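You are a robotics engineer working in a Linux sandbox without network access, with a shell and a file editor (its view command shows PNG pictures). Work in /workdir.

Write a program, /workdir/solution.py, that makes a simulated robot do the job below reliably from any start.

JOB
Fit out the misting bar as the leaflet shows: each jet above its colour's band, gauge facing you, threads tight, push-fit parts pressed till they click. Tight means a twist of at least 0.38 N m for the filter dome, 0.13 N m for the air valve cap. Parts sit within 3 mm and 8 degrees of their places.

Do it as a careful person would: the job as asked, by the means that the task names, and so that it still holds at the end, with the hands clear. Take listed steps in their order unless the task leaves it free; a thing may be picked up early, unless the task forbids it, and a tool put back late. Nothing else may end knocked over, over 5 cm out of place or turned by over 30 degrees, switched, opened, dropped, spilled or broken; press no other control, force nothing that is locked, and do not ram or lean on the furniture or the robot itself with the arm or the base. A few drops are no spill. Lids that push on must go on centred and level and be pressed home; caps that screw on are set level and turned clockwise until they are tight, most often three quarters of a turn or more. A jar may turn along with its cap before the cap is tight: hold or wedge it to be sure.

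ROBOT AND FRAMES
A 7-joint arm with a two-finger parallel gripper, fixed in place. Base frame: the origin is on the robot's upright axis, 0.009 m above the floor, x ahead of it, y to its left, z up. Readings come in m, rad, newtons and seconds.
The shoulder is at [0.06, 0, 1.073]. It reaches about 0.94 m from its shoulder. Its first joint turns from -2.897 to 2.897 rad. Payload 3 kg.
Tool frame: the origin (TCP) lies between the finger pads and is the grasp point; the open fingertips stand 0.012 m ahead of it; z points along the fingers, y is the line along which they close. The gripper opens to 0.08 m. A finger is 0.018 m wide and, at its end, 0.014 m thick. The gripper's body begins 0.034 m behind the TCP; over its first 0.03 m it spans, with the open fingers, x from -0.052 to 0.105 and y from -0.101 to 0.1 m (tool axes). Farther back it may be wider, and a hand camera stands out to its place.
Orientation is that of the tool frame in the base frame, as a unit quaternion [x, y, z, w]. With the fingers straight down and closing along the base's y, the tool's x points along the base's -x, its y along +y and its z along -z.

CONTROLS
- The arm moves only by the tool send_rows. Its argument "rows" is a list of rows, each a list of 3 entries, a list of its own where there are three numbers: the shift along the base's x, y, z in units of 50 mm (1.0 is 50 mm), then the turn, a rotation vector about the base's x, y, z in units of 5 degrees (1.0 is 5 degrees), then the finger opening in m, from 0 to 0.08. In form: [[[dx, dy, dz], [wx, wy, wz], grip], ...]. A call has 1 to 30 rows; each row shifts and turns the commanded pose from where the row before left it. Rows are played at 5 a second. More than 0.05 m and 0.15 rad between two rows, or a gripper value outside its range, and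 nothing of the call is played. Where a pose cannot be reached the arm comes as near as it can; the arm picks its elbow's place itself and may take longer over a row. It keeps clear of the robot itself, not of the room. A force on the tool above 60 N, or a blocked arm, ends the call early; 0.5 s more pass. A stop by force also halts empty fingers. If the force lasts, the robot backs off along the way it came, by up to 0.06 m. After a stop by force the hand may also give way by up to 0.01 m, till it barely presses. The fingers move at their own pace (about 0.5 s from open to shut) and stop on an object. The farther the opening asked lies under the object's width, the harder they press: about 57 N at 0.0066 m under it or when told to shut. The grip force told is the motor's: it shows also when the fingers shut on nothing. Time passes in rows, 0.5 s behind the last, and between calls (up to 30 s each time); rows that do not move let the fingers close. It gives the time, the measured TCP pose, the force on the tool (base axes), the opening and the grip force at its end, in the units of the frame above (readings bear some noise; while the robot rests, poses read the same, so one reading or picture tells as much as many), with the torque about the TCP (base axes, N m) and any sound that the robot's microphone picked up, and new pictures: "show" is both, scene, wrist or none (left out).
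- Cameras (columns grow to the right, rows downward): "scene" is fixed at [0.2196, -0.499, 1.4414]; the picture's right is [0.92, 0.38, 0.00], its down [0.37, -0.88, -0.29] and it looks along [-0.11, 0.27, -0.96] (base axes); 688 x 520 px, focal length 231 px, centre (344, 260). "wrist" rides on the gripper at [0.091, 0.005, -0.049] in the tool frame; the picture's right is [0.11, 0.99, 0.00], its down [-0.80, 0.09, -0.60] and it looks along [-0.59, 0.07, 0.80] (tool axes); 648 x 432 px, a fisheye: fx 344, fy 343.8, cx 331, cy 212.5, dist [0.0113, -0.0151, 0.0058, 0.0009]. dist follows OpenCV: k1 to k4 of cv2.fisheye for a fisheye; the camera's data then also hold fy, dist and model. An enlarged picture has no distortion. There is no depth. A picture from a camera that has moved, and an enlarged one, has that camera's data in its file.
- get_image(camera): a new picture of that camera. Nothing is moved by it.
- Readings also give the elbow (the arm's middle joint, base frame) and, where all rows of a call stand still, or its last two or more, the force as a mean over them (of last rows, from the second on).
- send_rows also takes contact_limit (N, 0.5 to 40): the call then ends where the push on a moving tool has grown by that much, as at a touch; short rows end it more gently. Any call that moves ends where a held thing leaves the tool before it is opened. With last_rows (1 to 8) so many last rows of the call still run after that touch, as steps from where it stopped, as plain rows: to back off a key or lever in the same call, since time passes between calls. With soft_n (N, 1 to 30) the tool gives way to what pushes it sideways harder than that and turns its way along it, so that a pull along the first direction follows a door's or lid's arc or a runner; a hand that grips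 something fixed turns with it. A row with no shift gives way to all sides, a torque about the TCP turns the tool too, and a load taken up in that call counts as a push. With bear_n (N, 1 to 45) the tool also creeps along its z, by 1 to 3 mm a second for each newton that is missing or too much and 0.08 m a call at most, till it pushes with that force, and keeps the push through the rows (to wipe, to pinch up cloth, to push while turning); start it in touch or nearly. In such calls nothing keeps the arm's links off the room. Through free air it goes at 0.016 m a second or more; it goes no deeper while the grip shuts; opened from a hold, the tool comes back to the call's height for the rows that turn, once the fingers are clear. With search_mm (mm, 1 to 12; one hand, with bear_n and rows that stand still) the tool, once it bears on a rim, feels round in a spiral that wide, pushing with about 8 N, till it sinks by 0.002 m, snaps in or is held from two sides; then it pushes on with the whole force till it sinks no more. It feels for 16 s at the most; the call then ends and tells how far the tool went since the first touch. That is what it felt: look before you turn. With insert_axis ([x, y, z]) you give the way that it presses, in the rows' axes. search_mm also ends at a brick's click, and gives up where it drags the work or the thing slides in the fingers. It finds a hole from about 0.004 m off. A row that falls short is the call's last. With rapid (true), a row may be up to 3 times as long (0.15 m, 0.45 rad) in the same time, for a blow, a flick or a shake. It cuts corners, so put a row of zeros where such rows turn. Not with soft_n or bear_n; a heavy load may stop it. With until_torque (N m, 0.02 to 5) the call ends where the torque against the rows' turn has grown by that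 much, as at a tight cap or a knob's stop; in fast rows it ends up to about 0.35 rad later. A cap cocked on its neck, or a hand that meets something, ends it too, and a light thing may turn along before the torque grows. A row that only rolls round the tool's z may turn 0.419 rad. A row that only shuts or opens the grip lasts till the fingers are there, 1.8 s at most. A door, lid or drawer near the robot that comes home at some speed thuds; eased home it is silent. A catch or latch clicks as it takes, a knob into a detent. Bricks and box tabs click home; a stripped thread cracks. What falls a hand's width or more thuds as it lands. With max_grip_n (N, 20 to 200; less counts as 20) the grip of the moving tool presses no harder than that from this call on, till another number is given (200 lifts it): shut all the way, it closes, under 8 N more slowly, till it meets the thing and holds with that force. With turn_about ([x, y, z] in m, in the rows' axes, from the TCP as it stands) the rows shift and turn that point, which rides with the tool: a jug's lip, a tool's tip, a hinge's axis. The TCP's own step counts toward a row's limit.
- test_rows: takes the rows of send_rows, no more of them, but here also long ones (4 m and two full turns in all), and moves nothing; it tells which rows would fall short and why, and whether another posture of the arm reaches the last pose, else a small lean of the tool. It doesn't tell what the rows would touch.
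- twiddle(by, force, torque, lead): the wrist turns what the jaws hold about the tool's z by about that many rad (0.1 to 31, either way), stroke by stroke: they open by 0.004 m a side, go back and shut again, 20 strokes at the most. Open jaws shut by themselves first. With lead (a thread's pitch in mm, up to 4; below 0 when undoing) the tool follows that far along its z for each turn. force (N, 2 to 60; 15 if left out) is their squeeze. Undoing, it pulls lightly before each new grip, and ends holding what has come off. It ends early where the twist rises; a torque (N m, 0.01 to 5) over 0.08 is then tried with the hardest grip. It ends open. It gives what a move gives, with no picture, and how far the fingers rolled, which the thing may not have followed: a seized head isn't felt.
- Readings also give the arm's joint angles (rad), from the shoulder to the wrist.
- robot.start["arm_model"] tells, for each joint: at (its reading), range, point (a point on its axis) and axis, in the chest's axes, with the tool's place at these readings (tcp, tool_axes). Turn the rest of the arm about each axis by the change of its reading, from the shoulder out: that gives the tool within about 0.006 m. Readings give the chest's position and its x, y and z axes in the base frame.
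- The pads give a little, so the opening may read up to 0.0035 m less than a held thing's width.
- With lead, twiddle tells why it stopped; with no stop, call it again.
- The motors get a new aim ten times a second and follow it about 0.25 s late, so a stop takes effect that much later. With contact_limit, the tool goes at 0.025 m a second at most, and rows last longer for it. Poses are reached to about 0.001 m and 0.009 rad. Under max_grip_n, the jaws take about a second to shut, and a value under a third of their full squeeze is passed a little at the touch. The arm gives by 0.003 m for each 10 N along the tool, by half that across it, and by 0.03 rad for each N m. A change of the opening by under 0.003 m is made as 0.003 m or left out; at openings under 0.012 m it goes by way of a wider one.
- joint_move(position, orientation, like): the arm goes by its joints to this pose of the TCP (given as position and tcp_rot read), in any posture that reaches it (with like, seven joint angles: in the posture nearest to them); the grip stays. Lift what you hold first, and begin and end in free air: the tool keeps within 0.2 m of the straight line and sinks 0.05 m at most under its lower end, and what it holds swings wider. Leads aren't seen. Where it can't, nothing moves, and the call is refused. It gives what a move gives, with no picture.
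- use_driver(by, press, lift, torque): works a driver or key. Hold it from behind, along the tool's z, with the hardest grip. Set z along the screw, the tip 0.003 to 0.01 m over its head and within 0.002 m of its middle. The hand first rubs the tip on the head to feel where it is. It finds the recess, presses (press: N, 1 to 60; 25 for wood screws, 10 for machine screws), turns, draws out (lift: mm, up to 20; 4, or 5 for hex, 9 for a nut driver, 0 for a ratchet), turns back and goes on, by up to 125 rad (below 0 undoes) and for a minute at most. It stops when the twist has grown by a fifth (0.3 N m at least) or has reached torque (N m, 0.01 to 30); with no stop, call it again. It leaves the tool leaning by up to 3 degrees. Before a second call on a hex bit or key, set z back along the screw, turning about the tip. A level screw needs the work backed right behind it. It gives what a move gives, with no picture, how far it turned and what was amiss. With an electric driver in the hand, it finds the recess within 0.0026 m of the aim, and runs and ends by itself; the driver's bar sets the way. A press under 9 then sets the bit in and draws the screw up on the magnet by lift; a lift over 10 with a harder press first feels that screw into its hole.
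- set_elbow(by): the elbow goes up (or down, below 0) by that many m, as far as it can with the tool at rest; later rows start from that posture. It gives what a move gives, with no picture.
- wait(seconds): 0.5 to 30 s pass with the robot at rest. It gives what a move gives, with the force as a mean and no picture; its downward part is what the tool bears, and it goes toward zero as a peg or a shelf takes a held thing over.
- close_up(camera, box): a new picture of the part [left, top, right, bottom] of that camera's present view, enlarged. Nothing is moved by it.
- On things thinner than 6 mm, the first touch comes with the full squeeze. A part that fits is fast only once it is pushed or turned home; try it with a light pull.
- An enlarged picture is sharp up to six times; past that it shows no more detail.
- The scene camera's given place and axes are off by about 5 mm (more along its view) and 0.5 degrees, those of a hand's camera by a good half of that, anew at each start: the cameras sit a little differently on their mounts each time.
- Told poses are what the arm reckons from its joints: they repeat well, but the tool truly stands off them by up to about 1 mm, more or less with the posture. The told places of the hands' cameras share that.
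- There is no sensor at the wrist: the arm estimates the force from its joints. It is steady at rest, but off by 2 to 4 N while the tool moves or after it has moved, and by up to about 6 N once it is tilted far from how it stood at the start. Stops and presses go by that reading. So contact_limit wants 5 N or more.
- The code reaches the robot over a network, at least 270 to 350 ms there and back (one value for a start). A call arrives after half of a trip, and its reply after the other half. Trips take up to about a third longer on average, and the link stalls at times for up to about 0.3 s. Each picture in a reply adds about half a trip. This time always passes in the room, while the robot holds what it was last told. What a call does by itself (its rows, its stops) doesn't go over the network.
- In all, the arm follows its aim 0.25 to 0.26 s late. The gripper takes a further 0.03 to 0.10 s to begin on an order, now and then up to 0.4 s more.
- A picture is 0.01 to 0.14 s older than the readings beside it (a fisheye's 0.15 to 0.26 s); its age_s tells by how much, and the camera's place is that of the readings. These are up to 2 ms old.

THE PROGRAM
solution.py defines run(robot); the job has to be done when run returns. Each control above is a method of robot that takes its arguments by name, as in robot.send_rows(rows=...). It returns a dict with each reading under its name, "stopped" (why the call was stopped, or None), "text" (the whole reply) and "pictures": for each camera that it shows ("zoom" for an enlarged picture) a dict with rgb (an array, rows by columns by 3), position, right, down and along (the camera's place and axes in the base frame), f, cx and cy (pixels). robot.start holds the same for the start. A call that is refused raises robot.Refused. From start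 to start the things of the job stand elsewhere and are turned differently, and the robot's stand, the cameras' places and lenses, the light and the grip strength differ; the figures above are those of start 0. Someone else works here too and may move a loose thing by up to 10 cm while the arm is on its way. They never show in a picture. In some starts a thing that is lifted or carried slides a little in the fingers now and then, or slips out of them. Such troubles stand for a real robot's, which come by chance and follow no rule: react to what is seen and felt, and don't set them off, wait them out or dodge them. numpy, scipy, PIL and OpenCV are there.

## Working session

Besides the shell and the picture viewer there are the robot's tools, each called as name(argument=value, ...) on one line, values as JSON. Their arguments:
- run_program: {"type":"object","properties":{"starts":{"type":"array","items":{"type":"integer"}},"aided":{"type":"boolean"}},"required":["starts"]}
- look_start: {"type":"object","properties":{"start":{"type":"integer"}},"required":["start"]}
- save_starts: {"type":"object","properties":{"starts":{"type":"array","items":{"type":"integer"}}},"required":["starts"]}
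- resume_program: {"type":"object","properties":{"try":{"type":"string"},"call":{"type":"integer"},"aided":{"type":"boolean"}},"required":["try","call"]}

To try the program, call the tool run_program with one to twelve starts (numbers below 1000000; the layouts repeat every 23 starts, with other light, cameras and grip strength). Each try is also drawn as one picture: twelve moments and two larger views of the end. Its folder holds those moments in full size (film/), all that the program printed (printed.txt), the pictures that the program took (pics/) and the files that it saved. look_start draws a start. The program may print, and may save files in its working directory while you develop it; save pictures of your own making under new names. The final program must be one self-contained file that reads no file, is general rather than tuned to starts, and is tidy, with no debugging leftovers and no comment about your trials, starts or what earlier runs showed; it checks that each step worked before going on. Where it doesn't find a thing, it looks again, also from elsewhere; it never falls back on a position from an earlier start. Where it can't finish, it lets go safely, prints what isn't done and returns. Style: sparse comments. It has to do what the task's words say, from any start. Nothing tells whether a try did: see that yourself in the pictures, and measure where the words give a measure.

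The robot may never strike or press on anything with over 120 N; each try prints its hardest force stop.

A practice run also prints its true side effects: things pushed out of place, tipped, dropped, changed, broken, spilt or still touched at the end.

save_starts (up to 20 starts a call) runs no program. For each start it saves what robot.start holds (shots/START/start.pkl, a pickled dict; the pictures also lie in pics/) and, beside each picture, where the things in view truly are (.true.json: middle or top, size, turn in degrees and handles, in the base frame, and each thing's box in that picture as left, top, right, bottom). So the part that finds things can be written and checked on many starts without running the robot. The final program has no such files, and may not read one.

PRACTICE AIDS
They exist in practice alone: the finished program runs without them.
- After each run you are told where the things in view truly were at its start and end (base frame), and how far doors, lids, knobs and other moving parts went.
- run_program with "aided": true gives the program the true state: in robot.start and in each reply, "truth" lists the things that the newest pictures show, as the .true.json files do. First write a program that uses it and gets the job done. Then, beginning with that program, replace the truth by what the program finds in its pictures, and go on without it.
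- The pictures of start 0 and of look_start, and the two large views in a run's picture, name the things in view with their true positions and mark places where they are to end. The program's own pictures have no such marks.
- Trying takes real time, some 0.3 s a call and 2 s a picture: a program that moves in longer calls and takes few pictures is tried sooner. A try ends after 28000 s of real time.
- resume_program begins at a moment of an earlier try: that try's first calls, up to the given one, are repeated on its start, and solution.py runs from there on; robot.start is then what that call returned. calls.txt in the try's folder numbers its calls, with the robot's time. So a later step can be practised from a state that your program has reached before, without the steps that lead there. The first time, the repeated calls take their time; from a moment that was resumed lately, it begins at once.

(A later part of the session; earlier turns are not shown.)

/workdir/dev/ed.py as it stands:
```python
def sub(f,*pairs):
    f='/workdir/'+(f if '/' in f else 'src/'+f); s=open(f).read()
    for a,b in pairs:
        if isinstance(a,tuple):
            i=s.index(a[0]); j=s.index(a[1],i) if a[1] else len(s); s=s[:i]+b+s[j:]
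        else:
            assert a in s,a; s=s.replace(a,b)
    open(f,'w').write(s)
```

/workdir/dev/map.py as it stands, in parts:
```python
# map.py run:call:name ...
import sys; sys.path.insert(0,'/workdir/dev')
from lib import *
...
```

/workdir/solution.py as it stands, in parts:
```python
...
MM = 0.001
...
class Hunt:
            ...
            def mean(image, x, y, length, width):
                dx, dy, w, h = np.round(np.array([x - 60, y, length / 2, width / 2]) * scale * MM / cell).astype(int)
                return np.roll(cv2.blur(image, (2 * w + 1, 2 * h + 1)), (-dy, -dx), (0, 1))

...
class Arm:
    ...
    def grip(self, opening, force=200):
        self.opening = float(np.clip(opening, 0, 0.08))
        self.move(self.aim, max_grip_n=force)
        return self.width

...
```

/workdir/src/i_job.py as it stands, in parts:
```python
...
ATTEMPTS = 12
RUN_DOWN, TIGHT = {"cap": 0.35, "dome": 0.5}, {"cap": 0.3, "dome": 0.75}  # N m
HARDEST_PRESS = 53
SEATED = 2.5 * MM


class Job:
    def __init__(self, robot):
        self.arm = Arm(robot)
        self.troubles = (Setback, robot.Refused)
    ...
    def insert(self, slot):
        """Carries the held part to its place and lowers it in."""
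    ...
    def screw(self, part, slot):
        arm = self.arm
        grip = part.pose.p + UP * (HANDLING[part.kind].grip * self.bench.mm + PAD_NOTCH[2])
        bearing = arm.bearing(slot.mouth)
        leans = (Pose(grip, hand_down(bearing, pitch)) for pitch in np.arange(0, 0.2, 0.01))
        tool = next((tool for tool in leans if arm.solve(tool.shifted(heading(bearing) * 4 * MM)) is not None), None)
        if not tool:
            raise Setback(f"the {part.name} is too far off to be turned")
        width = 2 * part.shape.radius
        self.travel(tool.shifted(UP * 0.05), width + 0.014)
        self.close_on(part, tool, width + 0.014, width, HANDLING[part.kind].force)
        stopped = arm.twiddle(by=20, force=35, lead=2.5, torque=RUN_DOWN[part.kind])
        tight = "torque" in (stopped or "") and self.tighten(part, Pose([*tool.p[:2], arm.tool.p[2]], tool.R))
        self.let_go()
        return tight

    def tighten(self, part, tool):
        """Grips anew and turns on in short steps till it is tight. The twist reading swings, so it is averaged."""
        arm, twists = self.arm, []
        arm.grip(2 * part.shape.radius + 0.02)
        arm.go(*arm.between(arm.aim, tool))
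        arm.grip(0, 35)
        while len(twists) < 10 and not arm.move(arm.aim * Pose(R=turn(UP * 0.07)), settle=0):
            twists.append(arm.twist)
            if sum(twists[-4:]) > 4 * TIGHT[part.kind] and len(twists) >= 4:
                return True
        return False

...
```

```bash
cd /workdir && for s in 342 311 318 304 324; do echo "== $s"; awk '/ twid /{print "   twid", $NF} /^TIGHTEN /{f=1; printf "%s: ",$2; next} /^TIGHTENED/{f=0; print "->",$3,$5} f{match($0,/F \[[^]]*\]/); F=substr($0,RSTART,RLENGTH); match($0,/w[0-9.]+ g[0-9.]+ T[-0-9.]+.*/); printf "%s | ", substr($0,RSTART,RLENGTH)}' runs/086_start$s/log.txt | tr -s ' '; done; grep -c crack runs/086*/log.txt; grep -A14 '^TIGHTEN cap' runs/086_start324/log.txt | cut -c1-150
```

```text
== 342
 twid 14.678
cap: w56.3 g0.0 T-0.07 | w56.3 g0.0 T-0.03 | w35.4 g32.1 T-0.02 | w35.4 g32.2 T0.51 | w35.4 g31.5 T0.54 | w35.2 g31.6 T0.38 | w35.0 g30.7 T0.31 | -> True 0.321
 twid 14.731
dome: w70.4 g0.0 T-0.01 | w70.4 g0.1 T-0.08 | w46.6 g32.1 T0.33 | w46.6 g32.2 T0.71 | w46.6 g32.0 T1.00 | w46.9 g31.3 T0.87 | w46.6 g31.6 T0.38 | w46.2 g30.5 T0.67 | w45.5 g28.9 T0.50 | w45.3 g28.3 T1.05 | w46.0 g30.9 T0.93 | -> True 0.531
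== 311
 twid 15.149
cap: w56.8 g0.0 T-0.19 | w56.8 g0.0 T0.04 | w36.6 g35.8 T0.04 | w36.6 g36.2 T0.93 | w36.7 g35.5 T0.98 | w36.7 g36.0 T0.82 | w36.7 g36.4 T0.57 | -> True 0.305
 twid 13.806
dome: w69.4 g0.0 T-0.01 | w69.4 g0.2 T-0.12 | w47.4 g36.3 T0.18 | w46.9 g34.0 T0.51 | w46.2 g32.0 T0.42 | w46.1 g30.9 T0.63 | w46.7 g33.6 T1.09 | w47.3 g35.5 T1.01 | -> True 0.332
== 318
 twid 13.683
cap: w54.0 g0.0 T0.04 | w54.0 g0.1 T-0.03 | w34.6 g30.1 T0.00 | w34.8 g31.3 T0.40 | w34.8 g32.8 T0.27 | w35.0 g33.7 T0.39 | w35.0 g34.4 T0.36 | -> True 0.312
 twid 16.144
dome: w70.3 g0.0 T-0.09 | w70.3 g0.0 T-0.16 | w45.1 g31.7 T0.07 | w45.1 g30.5 T0.97 | w45.6 g34.8 T1.10 | w46.1 g37.5 T1.03 | w46.3 g39.6 T1.04 | -> True 0.332
== 304
 twid 14.12
cap: w61.4 g0.0 T0.07 | w61.4 g0.1 T0.03 | w41.6 g32.6 T0.07 | w41.6 g32.8 T0.62 | w41.6 g32.4 T0.96 | w41.2 g30.3 T0.55 | w40.8 g30.6 T0.42 | -> True 0.272
 twid 15.08
dome: w76.0 g0.1 T0.04 | w76.0 g0.0 T0.01 | w52.8 g32.4 T0.19 | w52.2 g31.1 T0.42 | w52.0 g31.9 T0.44 | w52.4 g36.3 T0.99 | w53.2 g40.0 T1.04 | w53.6 g34.9 T1.28 | -> True 0.227
== 324
 twid 10.734
cap: w57.4 g0.0 T0.05 | w57.4 g0.0 T-0.06 | w36.8 g35.0 T-0.08 | w36.8 g34.5 T0.13 | w36.5 g33.4 T0.67 | w36.8 g34.6 T0.89 | w37.4 g34.9 T0.57 | -> True 0.269
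 twid 15.324
dome: w71.9 g0.0 T0.13 | w71.9 g0.1 T0.01 | w49.6 g34.9 T0.02 | w49.6 g34.9 T1.14 | w49.3 g34.9 T0.95 | w48.7 g31.8 T0.47 | w48.1 g30.8 T-0.02 | w48.1 g29.6 T0.73 | w48.7 g31.3 T1.22 | w49.3 g33.9 T0.56 | w49.6 g34.6 T0.90 | -> True 0.571
runs/086_start119/log.txt:0
runs/086_start304/log.txt:0
runs/086_start311/log.txt:0
runs/086_start318/log.txt:0
runs/086_start324/log.txt:0
runs/086_start342/log.txt:0
TIGHTEN cap
  #163 send 2 {'max_grip_n': 200} t409 [260.7  -0.3  84.7] F [-1. -0. -1.] w57.4 g0.0 T0.05   
  #164 send 6  t411 [259.   -0.1  85. ] F [-0.  0. -2.] w57.4 g0.0 T-0.06   
  #165 send 2 {'max_grip_n': 35} t413 [259.2  -0.6  84.8] F [ 3.  1. -0.] w36.8 g35.0 T-0.08   
  #166 send 1  t414 [259.1  -0.7  84.8] F [ 2. -1. -1.] w36.8 g34.5 T0.13   
  #167 send 1  t415 [259.7  -0.3  84.9] F [ 3. -1. -1.] w36.5 g33.4 T0.67   
  #168 send 1  t416 [259.2  -0.4  84.8] F [ 3. -2. -1.] w36.8 g34.6 T0.89   
  #169 send 1  t417 [259.   -0.5  84.8] F [-0. -3. -0.] w37.4 g34.9 T0.57   
TIGHTENED cap True q7 0.269
  #170 send 2 {'max_grip_n': 200} t419 [258.8  -0.2  84.8] F [ 0.  1. -0.] w47.3 g0.1 T-0.04   
  #171 send 6  t421 [258.7  -0.2 129.8] F [-1.  0. -1.] w47.3 g0.0 T-0.09   
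 seat#172 cap 0.99 [259.6  -0.3  68.6] tilt 0.1 az -68 moved [ 0.2 -0.3  1. ]
FILLED cap
== #172 slot 4 dome [-280.5  -11.4   24.8] tilt 90.3 az 9
  #173 send 3  t425 [258.8  -0.  150.5] F [-0.  0. -1.] w47.3 g0.1 T-0.13   
```

```bash
cd /workdir && python - <<'EOF'
import sys; sys.path.insert(0,'/workdir/dev')
from ed import sub
sub('i_job.py',
('RUN_DOWN, TIGHT = {"cap": 0.35, "dome": 0.5}, {"cap": 0.3, "dome": 0.75}  # N m\n',''),
('SEATED = 2.5 * MM\n','''SEATED = 2.5 * MM

# In N m: the peak twist that ends the running down and the mean twist that counts as tight; the grip for that in N.
Thread = namedtuple("Thread", "run_down tight force")
THREADS = {"cap": Thread(0.35, 0.28, 27), "dome": Thread(0.5, 0.72, 35)}
'''),
('torque=RUN_DOWN[part.kind]','torque=THREADS[part.kind].run_down'),
('        arm, twists = self.arm, []\n','        arm, thread, twists = self.arm, THREADS[part.kind], []\n'),
('        arm.grip(0, 35)\n','        arm.grip(0, thread.force)\n'),
('if sum(twists[-4:]) > 4 * TIGHT[part.kind] and len(twists) >= 4:','if len(twists) >= 4 and np.mean(twists[-4:]) > thread.tight:'))
EOF
cat src/*.py > solution.py; python -c "import solution"; cp solution.py /tmp/solution_087.py; md5sum solution.py; diff /tmp/solution_072.py solution.py; awk 'length>120' solution.py
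```

```text
bc0161da4015c2d73a1b6e90268d59b0  solution.py
1083c1083
<         self.force = np.array(reply["ft_force"])
---
>         self.force, self.twist = np.array(reply["ft_force"]), reply["torque"][2]
1608d1607
< TIGHT = {"cap": 0.35, "dome": 0.8}
1611a1611,1614
> # In N m: the peak twist that ends the running down and the mean twist that counts as tight; the grip for that in N.
> Thread = namedtuple("Thread", "run_down tight force")
> THREADS = {"cap": Thread(0.35, 0.28, 27), "dome": Thread(0.5, 0.72, 35)}
> 
2033c2036,2037
<         stopped = arm.twiddle(by=20, force=35, lead=2.5, torque=TIGHT[part.kind])
---
>         stopped = arm.twiddle(by=20, force=35, lead=2.5, torque=THREADS[part.kind].run_down)
>         tight = "torque" in (stopped or "") and self.tighten(part, Pose([*tool.p[:2], arm.tool.p[2]], tool.R))
2035c2039,2051
<         return "torque" in (stopped or "")
---
>         return tight
> 
>     def tighten(self, part, tool):
>         """Grips anew and turns on in short steps till it is tight. The twist reading swings, so it is averaged."""
>         arm, thread, twists = self.arm, THREADS[part.kind], []
>         arm.grip(2 * part.shape.radius + 0.02)
>         arm.go(*arm.between(arm.aim, tool))
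>         arm.grip(0, thread.force)
>         while len(twists) < 10 and not arm.move(arm.aim * Pose(R=turn(UP * 0.07)), settle=0):
>             twists.append(arm.twist)
>             if len(twists) >= 4 and np.mean(twists[-4:]) > thread.tight:
>                 return True
>         return False
```

run_program(starts=[368,369,370,371,372,373,374,375,376,377,378,379])

```text
start 368: the simulator could not run this start; take another

start 369: the program ran to its end; ended at 1256 s after 563 calls; force stops 0; side effects: none; picture: runs/087_start369/film.png
truly, at the start (base frame, m): seal ring middle [0.265, 0.566, 0.762], turned -55.0 degrees; valve float middle [0.676, -0.024, 0.754], turned -133.0 degrees; mesh cartridge middle [0.337, 0.347, 0.765], turned 17.0 degrees; filter dome middle [0.316, 0.749, 0.761], turned 34.0 degrees; air valve cap middle [0.186, 0.586, 0.748], turned -34.0 degrees; small pressure gauge middle [0.677, 0.148, 0.747], turned 104.0 degrees; mist riser middle [0.505, 0.283, 0.779], turned -109.0 degrees; mist riser middle [0.537, 0.235, 0.779], turned -86.0 degrees; mist riser middle [0.568, 0.187, 0.779], turned 159.0 degrees; mist riser middle [0.6, 0.139, 0.779], turned 16.0 degrees; blue jet middle [0.482, 0.407, 0.745], turned -155.0 degrees; orange jet middle [0.761, 0.232, 0.745], turned 109.0 degrees; green jet middle [0.501, 0.098, 0.745], turned 180.0 degrees; red jet middle [0.546, -0.02, 0.745], turned 63.0 degrees; mist spreader middle [0.414, 0.491, 0.745], turned -144.0 degrees; mist spreader middle [0.666, 0.398, 0.745], turned -84.0 degrees
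truly, at the end (base frame, m): seal ring middle [0.482, 0.556, 0.794], turned -73.0 degrees; filter dome middle [0.482, 0.556, 0.827], turned 130.0 degrees; air valve cap middle [0.69, 0.239, 0.814], turned 163.0 degrees; small pressure gauge middle [0.519, 0.5, 0.812], turned -57.0 degrees; mist riser middle [0.553, 0.448, 0.818], turned -106.0 degrees; mist riser middle [0.587, 0.396, 0.818], turned -83.0 degrees; mist riser middle [0.621, 0.344, 0.818], turned 178.0 degrees; mist riser middle [0.656, 0.292, 0.818], turned 19.0 degrees; blue jet middle [0.553, 0.448, 0.862], turned -143.0 degrees; orange jet middle [0.587, 0.396, 0.862], turned -91.0 degrees; green jet middle [0.621, 0.344, 0.862], turned 179.0 degrees; red jet middle [0.656, 0.292, 0.862], turned -147.0 degrees; mist spreader middle [0.553, 0.448, 0.878], turned -156.0 degrees; mist spreader middle [0.656, 0.292, 0.878], turned 99.0 degrees; mist spreader middle [0.587, 0.396, 0.878], turned 12.0 degrees; mist spreader middle [0.621, 0.344, 0.878], turned -64.0 degrees
The misting bar is fitted out.

start 370: the program ran to its end; ended at 1392 s after 617 calls; force stops 0; side effects: none; picture: runs/087_start370/film.png
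truly, at the start (base frame, m): seal ring middle [0.176, 0.351, 0.77], turned 7.0 degrees; valve float middle [0.409, 0.31, 0.761], turned -28.0 degrees; mesh cartridge middle [-0.037, 0.38, 0.773], turned 113.0 degrees; filter dome middle [0.096, 0.553, 0.769], turned 103.0 degrees; air valve cap middle [0.365, 0.339, 0.756], turned -6.0 degrees; small pressure gauge middle [0.148, 0.434, 0.754], turned -131.0 degrees; mist riser middle [0.516, 0.442, 0.788], turned -5.0 degrees; mist riser middle [0.575, 0.454, 0.788], turned 46.0 degrees; mist riser middle [0.633, 0.467, 0.788], turned 125.0 degrees; mist riser middle [0.692, 0.479, 0.788], turned -86.0 degrees; blue jet middle [0.788, 0.383, 0.752], turned -32.0 degrees; orange jet middle [0.571, 0.504, 0.752], turned -143.0 degrees; green jet middle [0.496, 0.316, 0.752], turned 124.0 degrees; red jet middle [0.45, 0.524, 0.752], turned 33.0 degrees; mist spreader middle [0.31, 0.506, 0.753], turned -92.0 degrees; mist spreader middle [0.308, 0.392, 0.753], turned 62.0 degrees
truly, at the end (base frame, m): seal ring middle [0.209, 0.567, 0.803], turned -4.0 degrees; valve float middle [0.603, 0.596, 0.813], turned -8.0 degrees; filter dome middle [0.209, 0.567, 0.838], turned 40.0 degrees; air valve cap middle [0.602, 0.596, 0.824], turned 113.0 degrees; small pressure gauge middle [0.278, 0.572, 0.822], turned 4.0 degrees; mist riser middle [0.343, 0.577, 0.828], turned 14.0 degrees; mist riser middle [0.408, 0.582, 0.828], turned 65.0 degrees; mist riser middle [0.473, 0.586, 0.828], turned 144.0 degrees; mist riser middle [0.537, 0.591, 0.828], turned -66.0 degrees; blue jet middle [0.343, 0.577, 0.874], turned -82.0 degrees; orange jet middle [0.408, 0.582, 0.874], turned -112.0 degrees; green jet middle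 [0.473, 0.586, 0.874], turned -101.0 degrees; red jet middle [0.537, 0.591, 0.874], turned -157.0 degrees; mist spreader middle [0.473, 0.586, 0.891], turned -134.0 degrees; mist spreader middle [0.408, 0.582, 0.891], turned 82.0 degrees; mist spreader middle [0.343, 0.577, 0.891], turned 171.0 degrees
the ring has slipped out of the fingers
The misting bar is fitted out.

start 371: the program ran to its end; ended at 1205 s after 531 calls; force stops 0; side effects: none; picture: runs/087_start371/film.png
truly, at the start (base frame, m): seal ring middle [0.166, 0.582, 0.774], turned -35.0 degrees; valve float middle [0.824, 0.191, 0.765], turned 90.0 degrees; mesh cartridge middle [0.426, 0.494, 0.777], turned 105.0 degrees; filter dome middle [0.064, 0.715, 0.772], turned -63.0 degrees; air valve cap middle [0.311, 0.552, 0.76], turned -58.0 degrees; small pressure gauge middle [0.309, 0.452, 0.758], turned -59.0 degrees; mist riser middle [0.49, 0.378, 0.791], turned -175.0 degrees; mist riser middle [0.544, 0.352, 0.791], turned -165.0 degrees; mist riser middle [0.597, 0.327, 0.791], turned -59.0 degrees; mist riser middle [0.651, 0.301, 0.791], turned -27.0 degrees; blue jet middle [0.771, 0.436, 0.756], turned 178.0 degrees; orange jet middle [0.635, 0.166, 0.756], turned -147.0 degrees; green jet middle [0.425, 0.272, 0.756], turned -25.0 degrees; red jet middle [0.775, 0.338, 0.756], turned 69.0 degrees; mist spreader middle [0.33, 0.363, 0.756], turned -57.0 degrees; mist spreader middle [0.457, 0.427, 0.756], turned -145.0 degrees
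truly, at the end (base frame, m): seal ring middle [0.339, 0.67, 0.807], turned -41.0 degrees; filter dome middle [0.338, 0.67, 0.841], turned -14.0 degrees; air valve cap middle [0.661, 0.448, 0.827], turned 83.0 degrees; small pressure gauge middle [0.395, 0.631, 0.826], turned -34.0 degrees; mist riser middle [0.449, 0.594, 0.831], turned -164.0 degrees; mist riser middle [0.502, 0.558, 0.831], turned -154.0 degrees; mist riser middle [0.555, 0.521, 0.831], turned -32.0 degrees; mist riser middle [0.608, 0.485, 0.831], turned -16.0 degrees; blue jet middle [0.449, 0.594, 0.877], turned -106.0 degrees; orange jet middle [0.502, 0.558, 0.877], turned -125.0 degrees; green jet middle [0.555, 0.521, 0.877], turned -139.0 degrees; red jet middle [0.608, 0.485, 0.877], turned -106.0 degrees; mist spreader middle [0.608, 0.485, 0.894], turned -77.0 degrees; mist spreader middle [0.555, 0.521, 0.894], turned 166.0 degrees; mist spreader middle [0.502, 0.558, 0.894], turned 92.0 degrees; mist spreader middle [0.449, 0.594, 0.894], turned -10.0 degrees
the gauge is not where it was expected
The misting bar is fitted out.

start 372: the simulator could not run this start; take another

start 373: the program ran to its end; ended at 1133 s after 485 calls; force stops 0; side effects: none; picture: runs/087_start373/film.png
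truly, at the start (base frame, m): seal ring middle [0.236, 0.414, 0.762], turned 1.0 degrees; valve float middle [0.705, -0.029, 0.753], turned -30.0 degrees; mesh cartridge middle [0.412, 0.301, 0.766], turned 119.0 degrees; filter dome middle [0.257, 0.231, 0.76], turned -86.0 degrees; air valve cap middle [0.797, -0.128, 0.747], turned 127.0 degrees; small pressure gauge middle [0.335, 0.332, 0.769], turned -96.0 degrees; mist riser middle [0.514, 0.133, 0.781], turned 48.0 degrees; mist riser middle [0.547, 0.077, 0.781], turned 23.0 degrees; mist riser middle [0.58, 0.021, 0.781], turned 65.0 degrees; mist riser middle [0.613, -0.035, 0.781], turned 82.0 degrees; blue jet middle [0.763, -0.058, 0.742], turned -169.0 degrees; orange jet middle [0.567, -0.144, 0.742], turned -73.0 degrees; green jet middle [0.504, 0.28, 0.751], turned 65.0 degrees; red jet middle [0.441, -0.011, 0.742], turned -19.0 degrees; mist spreader middle [0.459, 0.217, 0.743], turned 28.0 degrees; mist spreader middle [0.397, 0.028, 0.743], turned 101.0 degrees
truly, at the end (base frame, m): seal ring middle [0.439, 0.433, 0.798], turned -13.0 degrees; filter dome middle [0.439, 0.434, 0.835], turned -43.0 degrees; air valve cap middle [0.683, 0.083, 0.82], turned 58.0 degrees; small pressure gauge middle [0.482, 0.371, 0.819], turned -55.0 degrees; mist riser middle [0.522, 0.314, 0.825], turned 68.0 degrees; mist riser middle [0.562, 0.256, 0.825], turned 44.0 degrees; mist riser middle [0.602, 0.198, 0.825], turned 85.0 degrees; mist riser middle [0.643, 0.141, 0.825], turned 101.0 degrees; blue jet middle [0.522, 0.314, 0.875], turned 151.0 degrees; orange jet middle [0.562, 0.256, 0.875], turned -96.0 degrees; green jet middle [0.602, 0.198, 0.875], turned -96.0 degrees; red jet middle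 [0.643, 0.141, 0.875], turned -178.0 degrees; mist spreader middle [0.522, 0.314, 0.893], turned 33.0 degrees; mist spreader middle [0.562, 0.256, 0.893], turned 121.0 degrees; mist spreader middle [0.602, 0.198, 0.893], turned 144.0 degrees; mist spreader middle [0.643, 0.141, 0.893], turned -61.0 degrees
The misting bar is fitted out.

start 374: the program ran to its end; ended at 1114 s after 504 calls; force stops 0; side effects: none; picture: runs/087_start374/film.png
truly, at the start (base frame, m): seal ring middle [0.167, 0.58, 0.759], turned 95.0 degrees; valve float middle [0.084, 0.56, 0.751], turned -94.0 degrees; mesh cartridge middle [0.206, 0.659, 0.762], turned 42.0 degrees; filter dome middle [0.161, 0.709, 0.757], turned 23.0 degrees; air valve cap middle [0.705, 0.212, 0.746], turned 139.0 degrees; small pressure gauge middle [0.299, 0.461, 0.744], turned 175.0 degrees; mist riser middle [0.396, 0.363, 0.775], turned -131.0 degrees; mist riser middle [0.412, 0.31, 0.775], turned 2.0 degrees; mist riser middle [0.429, 0.256, 0.775], turned 145.0 degrees; mist riser middle [0.446, 0.203, 0.775], turned 136.0 degrees; blue jet middle [0.393, 0.53, 0.749], turned 68.0 degrees; orange jet middle [0.184, 0.436, 0.742], turned 93.0 degrees; green jet middle [0.647, 0.3, 0.742], turned -135.0 degrees; red jet middle [0.682, 0.327, 0.742], turned 127.0 degrees; mist spreader middle [0.446, 0.364, 0.743], turned 28.0 degrees; mist spreader middle [0.587, 0.166, 0.743], turned -162.0 degrees
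truly, at the end (base frame, m): seal ring middle [0.33, 0.66, 0.79], turned 82.0 degrees; filter dome middle [0.33, 0.661, 0.822], turned 13.0 degrees; air valve cap middle [0.548, 0.364, 0.809], turned -178.0 degrees; small pressure gauge middle [0.369, 0.608, 0.808], turned -54.0 degrees; mist riser middle [0.405, 0.559, 0.813], turned -124.0 degrees; mist riser middle [0.441, 0.511, 0.813], turned 24.0 degrees; mist riser middle [0.477, 0.462, 0.813], turned 152.0 degrees; mist riser middle [0.512, 0.413, 0.813], turned 157.0 degrees; blue jet middle [0.405, 0.559, 0.856], turned -125.0 degrees; orange jet middle [0.441, 0.511, 0.856], turned -81.0 degrees; green jet middle [0.477, 0.462, 0.856], turned -148.0 degrees; red jet middle [0.512, 0.413, 0.856], turned -161.0 degrees; mist spreader middle [0.441, 0.511, 0.871], turned 65.0 degrees; mist spreader middle [0.477, 0.462, 0.871], turned -141.0 degrees; mist spreader middle [0.405, 0.559, 0.871], turned -102.0 degrees; mist spreader middle [0.512, 0.413, 0.871], turned 166.0 degrees
The misting bar is fitted out.

start 375: the program ran to its end; ended at 1351 s after 583 calls; force stops 0; side effects: none; picture: runs/087_start375/film.png
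truly, at the start (base frame, m): seal ring middle [-0.002, 0.678, 0.76], turned -56.0 degrees; valve float middle [0.233, 0.578, 0.751], turned -162.0 degrees; mesh cartridge middle [0.057, 0.758, 0.763], turned 35.0 degrees; filter dome middle [0.206, 0.485, 0.758], turned 119.0 degrees; air valve cap middle [0.514, 0.323, 0.745], turned 36.0 degrees; small pressure gauge middle [0.24, 0.661, 0.748], turned -33.0 degrees; mist riser middle [0.365, 0.556, 0.777], turned 63.0 degrees; mist riser middle [0.414, 0.523, 0.777], turned -44.0 degrees; mist riser middle [0.464, 0.489, 0.777], turned -176.0 degrees; mist riser middle [0.514, 0.456, 0.777], turned 96.0 degrees; blue jet middle [0.4, 0.368, 0.741], turned 83.0 degrees; orange jet middle [0.439, 0.383, 0.741], turned 123.0 degrees; green jet middle [0.542, 0.51, 0.749], turned -102.0 degrees; red jet middle [0.444, 0.569, 0.749], turned 115.0 degrees; mist spreader middle [0.607, 0.425, 0.742], turned 85.0 degrees; mist spreader middle [0.292, 0.405, 0.742], turned -153.0 degrees
truly, at the end (base frame, m): seal ring middle [0.182, 0.762, 0.793], turned -62.0 degrees; filter dome middle [0.182, 0.762, 0.827], turned 104.0 degrees; air valve cap middle [0.521, 0.56, 0.813], turned -68.0 degrees; small pressure gauge middle [0.242, 0.726, 0.812], turned -31.0 degrees; mist riser middle [0.298, 0.693, 0.817], turned 76.0 degrees; mist riser middle [0.354, 0.66, 0.817], turned -30.0 degrees; mist riser middle [0.409, 0.626, 0.817], turned -162.0 degrees; mist riser middle [0.465, 0.593, 0.817], turned 111.0 degrees; blue jet middle [0.298, 0.693, 0.863], turned -105.0 degrees; orange jet middle [0.354, 0.66, 0.863], turned -64.0 degrees; green jet middle [0.409, 0.626, 0.863], turned -125.0 degrees; red jet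 middle [0.465, 0.593, 0.863], turned -65.0 degrees; mist spreader middle [0.409, 0.626, 0.88], turned 98.0 degrees; mist spreader middle [0.354, 0.66, 0.88], turned -139.0 degrees; mist spreader middle [0.465, 0.593, 0.88], turned 70.0 degrees; mist spreader middle [0.298, 0.693, 0.88], turned -63.0 degrees
The misting bar is fitted out.

start 376: the program ran to its end; ended at 1132 s after 484 calls; force stops 0; side effects: none; picture: runs/087_start376/film.png
truly, at the start (base frame, m): seal ring middle [0.16, 0.624, 0.775], turned -15.0 degrees; valve float middle [0.689, 0.355, 0.765], turned 167.0 degrees; mesh cartridge middle [0.042, 0.765, 0.778], turned -174.0 degrees; filter dome middle [0.303, 0.504, 0.773], turned 91.0 degrees; air valve cap middle [0.667, 0.16, 0.759], turned -104.0 degrees; small pressure gauge middle [0.171, 0.466, 0.758], turned 57.0 degrees; mist riser middle [0.426, 0.41, 0.793], turned -148.0 degrees; mist riser middle [0.485, 0.384, 0.793], turned -70.0 degrees; mist riser middle [0.544, 0.358, 0.793], turned -75.0 degrees; mist riser middle [0.603, 0.332, 0.793], turned -165.0 degrees; blue jet middle [0.712, 0.319, 0.755], turned 40.0 degrees; orange jet middle [0.454, 0.267, 0.755], turned 149.0 degrees; green jet middle [0.518, 0.456, 0.755], turned 9.0 degrees; red jet middle [0.734, 0.563, 0.755], turned 122.0 degrees; mist spreader middle [0.34, 0.593, 0.756], turned -5.0 degrees; mist spreader middle [0.152, 0.776, 0.756], turned 60.0 degrees
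truly, at the end (base frame, m): seal ring middle [0.305, 0.714, 0.81], turned -10.0 degrees; filter dome middle [0.305, 0.713, 0.847], turned -23.0 degrees; air valve cap middle [0.639, 0.454, 0.832], turned 138.0 degrees; small pressure gauge middle [0.364, 0.667, 0.83], turned -38.0 degrees; mist riser middle [0.419, 0.625, 0.836], turned -141.0 degrees; mist riser middle [0.474, 0.582, 0.836], turned -48.0 degrees; mist riser middle [0.529, 0.54, 0.836], turned -67.0 degrees; mist riser middle [0.584, 0.497, 0.836], turned -158.0 degrees; blue jet middle [0.419, 0.625, 0.886], turned -113.0 degrees; orange jet middle [0.474, 0.582, 0.886], turned 175.0 degrees; green jet middle [0.529, 0.54, 0.886], turned -162.0 degrees; red jet middle [0.584, 0.497, 0.886], turned -86.0 degrees; mist spreader middle [0.584, 0.497, 0.904], turned -13.0 degrees; mist spreader middle [0.474, 0.582, 0.904], turned 37.0 degrees; mist spreader middle [0.419, 0.625, 0.904], turned 85.0 degrees; mist spreader middle [0.529, 0.54, 0.904], turned -141.0 degrees
The misting bar is fitted out.

start 377: the program ran to its end; ended at 1123 s after 501 calls; force stops 0; side effects: none; picture: runs/087_start377/film.png
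truly, at the start (base frame, m): seal ring middle [0.197, 0.564, 0.765], turned 119.0 degrees; valve float middle [0.751, 0.277, 0.756], turned 105.0 degrees; mesh cartridge middle [0.302, 0.615, 0.768], turned 166.0 degrees; filter dome middle [0.253, 0.795, 0.763], turned 77.0 degrees; air valve cap middle [0.443, 0.434, 0.75], turned -41.0 degrees; small pressure gauge middle [0.147, 0.764, 0.749], turned 1.0 degrees; mist riser middle [0.49, 0.391, 0.783], turned 136.0 degrees; mist riser middle [0.529, 0.344, 0.783], turned 84.0 degrees; mist riser middle [0.568, 0.297, 0.783], turned -20.0 degrees; mist riser middle [0.607, 0.25, 0.783], turned 122.0 degrees; blue jet middle [0.664, 0.247, 0.746], turned 13.0 degrees; orange jet middle [0.327, 0.439, 0.746], turned 51.0 degrees; green jet middle [0.71, 0.137, 0.746], turned -63.0 degrees; red jet middle [0.378, 0.269, 0.746], turned -167.0 degrees; mist spreader middle [0.397, 0.458, 0.747], turned 168.0 degrees; mist spreader middle [0.33, 0.536, 0.747], turned -178.0 degrees
truly, at the end (base frame, m): seal ring middle [0.374, 0.681, 0.799], turned 129.0 degrees; filter dome middle [0.374, 0.681, 0.834], turned -153.0 degrees; air valve cap middle [0.648, 0.387, 0.819], turned -167.0 degrees; small pressure gauge middle [0.423, 0.629, 0.818], turned -47.0 degrees; mist riser middle [0.468, 0.581, 0.824], turned 148.0 degrees; mist riser middle [0.513, 0.532, 0.824], turned 97.0 degrees; mist riser middle [0.558, 0.484, 0.824], turned -8.0 degrees; mist riser middle [0.603, 0.435, 0.824], turned 135.0 degrees; blue jet middle [0.468, 0.581, 0.87], turned -156.0 degrees; orange jet middle [0.513, 0.532, 0.87], turned -171.0 degrees; green jet middle [0.558, 0.484, 0.87], turned -122.0 degrees; red jet middle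 [0.603, 0.435, 0.87], turned -152.0 degrees; mist spreader middle [0.468, 0.581, 0.888], turned 165.0 degrees; mist spreader middle [0.513, 0.532, 0.888], turned 180.0 degrees; mist spreader middle [0.558, 0.484, 0.888], turned 165.0 degrees; mist spreader middle [0.603, 0.435, 0.888], turned 178.0 degrees
The misting bar is fitted out.

start 378: the program ran to its end; ended at 1372 s after 642 calls; force stops 0; side effects: none; picture: runs/087_start378/film.png
truly, at the start (base frame, m): seal ring middle [0.338, 0.693, 0.757], turned -79.0 degrees; valve float middle [0.556, 0.017, 0.748], turned -149.0 degrees; mesh cartridge middle [0.401, 0.367, 0.759], turned -10.0 degrees; filter dome middle [0.423, 0.761, 0.755], turned -36.0 degrees; air valve cap middle [0.712, 0.201, 0.743], turned 169.0 degrees; small pressure gauge middle [0.409, 0.549, 0.742], turned -38.0 degrees; mist riser middle [0.479, 0.32, 0.773], turned -65.0 degrees; mist riser middle [0.503, 0.27, 0.773], turned -65.0 degrees; mist riser middle [0.526, 0.22, 0.773], turned -65.0 degrees; mist riser middle [0.549, 0.169, 0.773], turned -65.0 degrees; blue jet middle [0.383, 0.168, 0.739], turned 102.0 degrees; orange jet middle [0.336, 0.522, 0.739], turned 51.0 degrees; green jet middle [0.594, 0.302, 0.747], turned 107.0 degrees; red jet middle [0.526, 0.392, 0.74], turned 27.0 degrees; mist spreader middle [0.354, 0.305, 0.74], turned 58.0 degrees; mist spreader middle [0.517, 0.512, 0.74], turned -52.0 degrees
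truly, at the end (base frame, m): seal ring middle [0.558, 0.616, 0.787], turned -113.0 degrees; filter dome middle [0.557, 0.616, 0.819], turned -112.0 degrees; air valve cap middle [0.636, 0.26, 0.806], turned -160.0 degrees; small pressure gauge middle [0.571, 0.553, 0.805], turned -78.0 degrees; mist riser middle [0.584, 0.494, 0.81], turned -68.0 degrees; mist riser middle [0.597, 0.436, 0.81], turned -53.0 degrees; mist riser middle [0.61, 0.377, 0.81], turned -53.0 degrees; mist riser middle [0.623, 0.318, 0.81], turned -52.0 degrees; blue jet middle [0.584, 0.494, 0.852], turned -138.0 degrees; orange jet middle [0.597, 0.436, 0.852], turned -171.0 degrees; green jet middle [0.61, 0.377, 0.852], turned 123.0 degrees; red jet middle [0.623, 0.318, 0.852], turned -64.0 degrees; mist spreader middle [0.597, 0.436, 0.868], turned 56.0 degrees; mist spreader middle [0.623, 0.318, 0.868], turned -38.0 degrees; mist spreader middle [0.61, 0.377, 0.868], turned 136.0 degrees; mist spreader middle [0.584, 0.494, 0.868], turned -81.0 degrees
the red jet has slipped out of the fingers
The misting bar is fitted out.

start 379: the program ran to its end; ended at 1328 s after 595 calls; force stops 0; side effects: none; picture: runs/087_start379/film.png
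truly, at the start (base frame, m): seal ring middle [0.356, 0.582, 0.766], turned 120.0 degrees; valve float middle [0.606, 0.304, 0.758], turned -140.0 degrees; mesh cartridge middle [0.521, 0.612, 0.769], turned 158.0 degrees; filter dome middle [0.483, 0.443, 0.764], turned 10.0 degrees; air valve cap middle [0.542, 0.327, 0.752], turned 166.0 degrees; small pressure gauge middle [0.436, 0.323, 0.751], turned 19.0 degrees; mist riser middle [0.621, 0.249, 0.783], turned -118.0 degrees; mist riser middle [0.646, 0.197, 0.783], turned -42.0 degrees; mist riser middle [0.671, 0.145, 0.783], turned -93.0 degrees; mist riser middle [0.696, 0.093, 0.783], turned 118.0 degrees; blue jet middle [0.841, 0.016, 0.748], turned -121.0 degrees; orange jet middle [0.789, 0.133, 0.748], turned -32.0 degrees; green jet middle [0.498, 0.217, 0.748], turned 42.0 degrees; red jet middle [0.532, 0.171, 0.748], turned -81.0 degrees; mist spreader middle [0.508, 0.298, 0.749], turned -13.0 degrees; mist spreader middle [0.692, 0.302, 0.757], turned 38.0 degrees
truly, at the end (base frame, m): seal ring middle [0.57, 0.528, 0.798], turned 74.0 degrees; filter dome middle [0.571, 0.528, 0.831], turned -62.0 degrees; air valve cap middle [0.795, 0.222, 0.818], turned -138.0 degrees; small pressure gauge middle [0.611, 0.474, 0.816], turned -54.0 degrees; mist riser middle [0.648, 0.424, 0.822], turned -96.0 degrees; mist riser middle [0.685, 0.373, 0.822], turned -36.0 degrees; mist riser middle [0.721, 0.323, 0.822], turned -72.0 degrees; mist riser middle [0.758, 0.273, 0.822], turned 139.0 degrees; blue jet middle [0.648, 0.424, 0.866], turned -111.0 degrees; orange jet middle [0.685, 0.373, 0.866], turned -83.0 degrees; green jet middle [0.721, 0.323, 0.866], turned -147.0 degrees; red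 jet middle [0.758, 0.273, 0.866], turned -158.0 degrees; mist spreader middle [0.685, 0.373, 0.882], turned -22.0 degrees; mist spreader middle [0.648, 0.424, 0.882], turned 59.0 degrees; mist spreader middle [0.721, 0.323, 0.882], turned -167.0 degrees; mist spreader middle [0.758, 0.273, 0.882], turned -159.0 degrees
the cap is not where it was expected
the green jet has slipped out of the fingers
The misting bar is fitted out.
```

```bash
cd /workdir && md5sum solution.py && cat src/*.py | md5sum && ls runs | tail -15 && grep -c twiddle runs/087_*/calls.txt; cat dev/ends.py
```

```text
bc0161da4015c2d73a1b6e90268d59b0  solution.py
bc0161da4015c2d73a1b6e90268d59b0  -
086_start318
086_start324
086_start342
087_start368
087_start369
087_start370
087_start371
087_start372
087_start373
087_start374
087_start375
087_start376
087_start377
087_start378
087_start379
runs/087_start369/calls.txt:3
runs/087_start370/calls.txt:2
runs/087_start371/calls.txt:2
runs/087_start373/calls.txt:2
runs/087_start374/calls.txt:2
runs/087_start375/calls.txt:2
runs/087_start376/calls.txt:2
runs/087_start377/calls.txt:3
runs/087_start378/calls.txt:2
runs/087_start379/calls.txt:2
import cv2,sys,numpy as np
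ims=[cv2.imread(f'/workdir/runs/{r}/film.png')[600:,40:600] for r in sys.argv[1:]]
while len(ims)%2: ims.append(ims[0]*0)
cv2.imwrite('/tmp/a.png',np.vstack([np.hstack(ims[i:i+2]) for i in range(0,len(ims),2)]))
```

```bash
cd /workdir && python dev/ends.py 087_start369 087_start370 087_start371 087_start373 087_start374 087_start375 && cp /tmp/a.png /tmp/e1.png && python dev/ends.py 087_start376 087_start377 087_start378 087_start379 && cp /tmp/a.png /tmp/e2.png; ls runs/087_start369
```

```text
calls.txt
film
film.png
pics
printed.txt
solution.py
```

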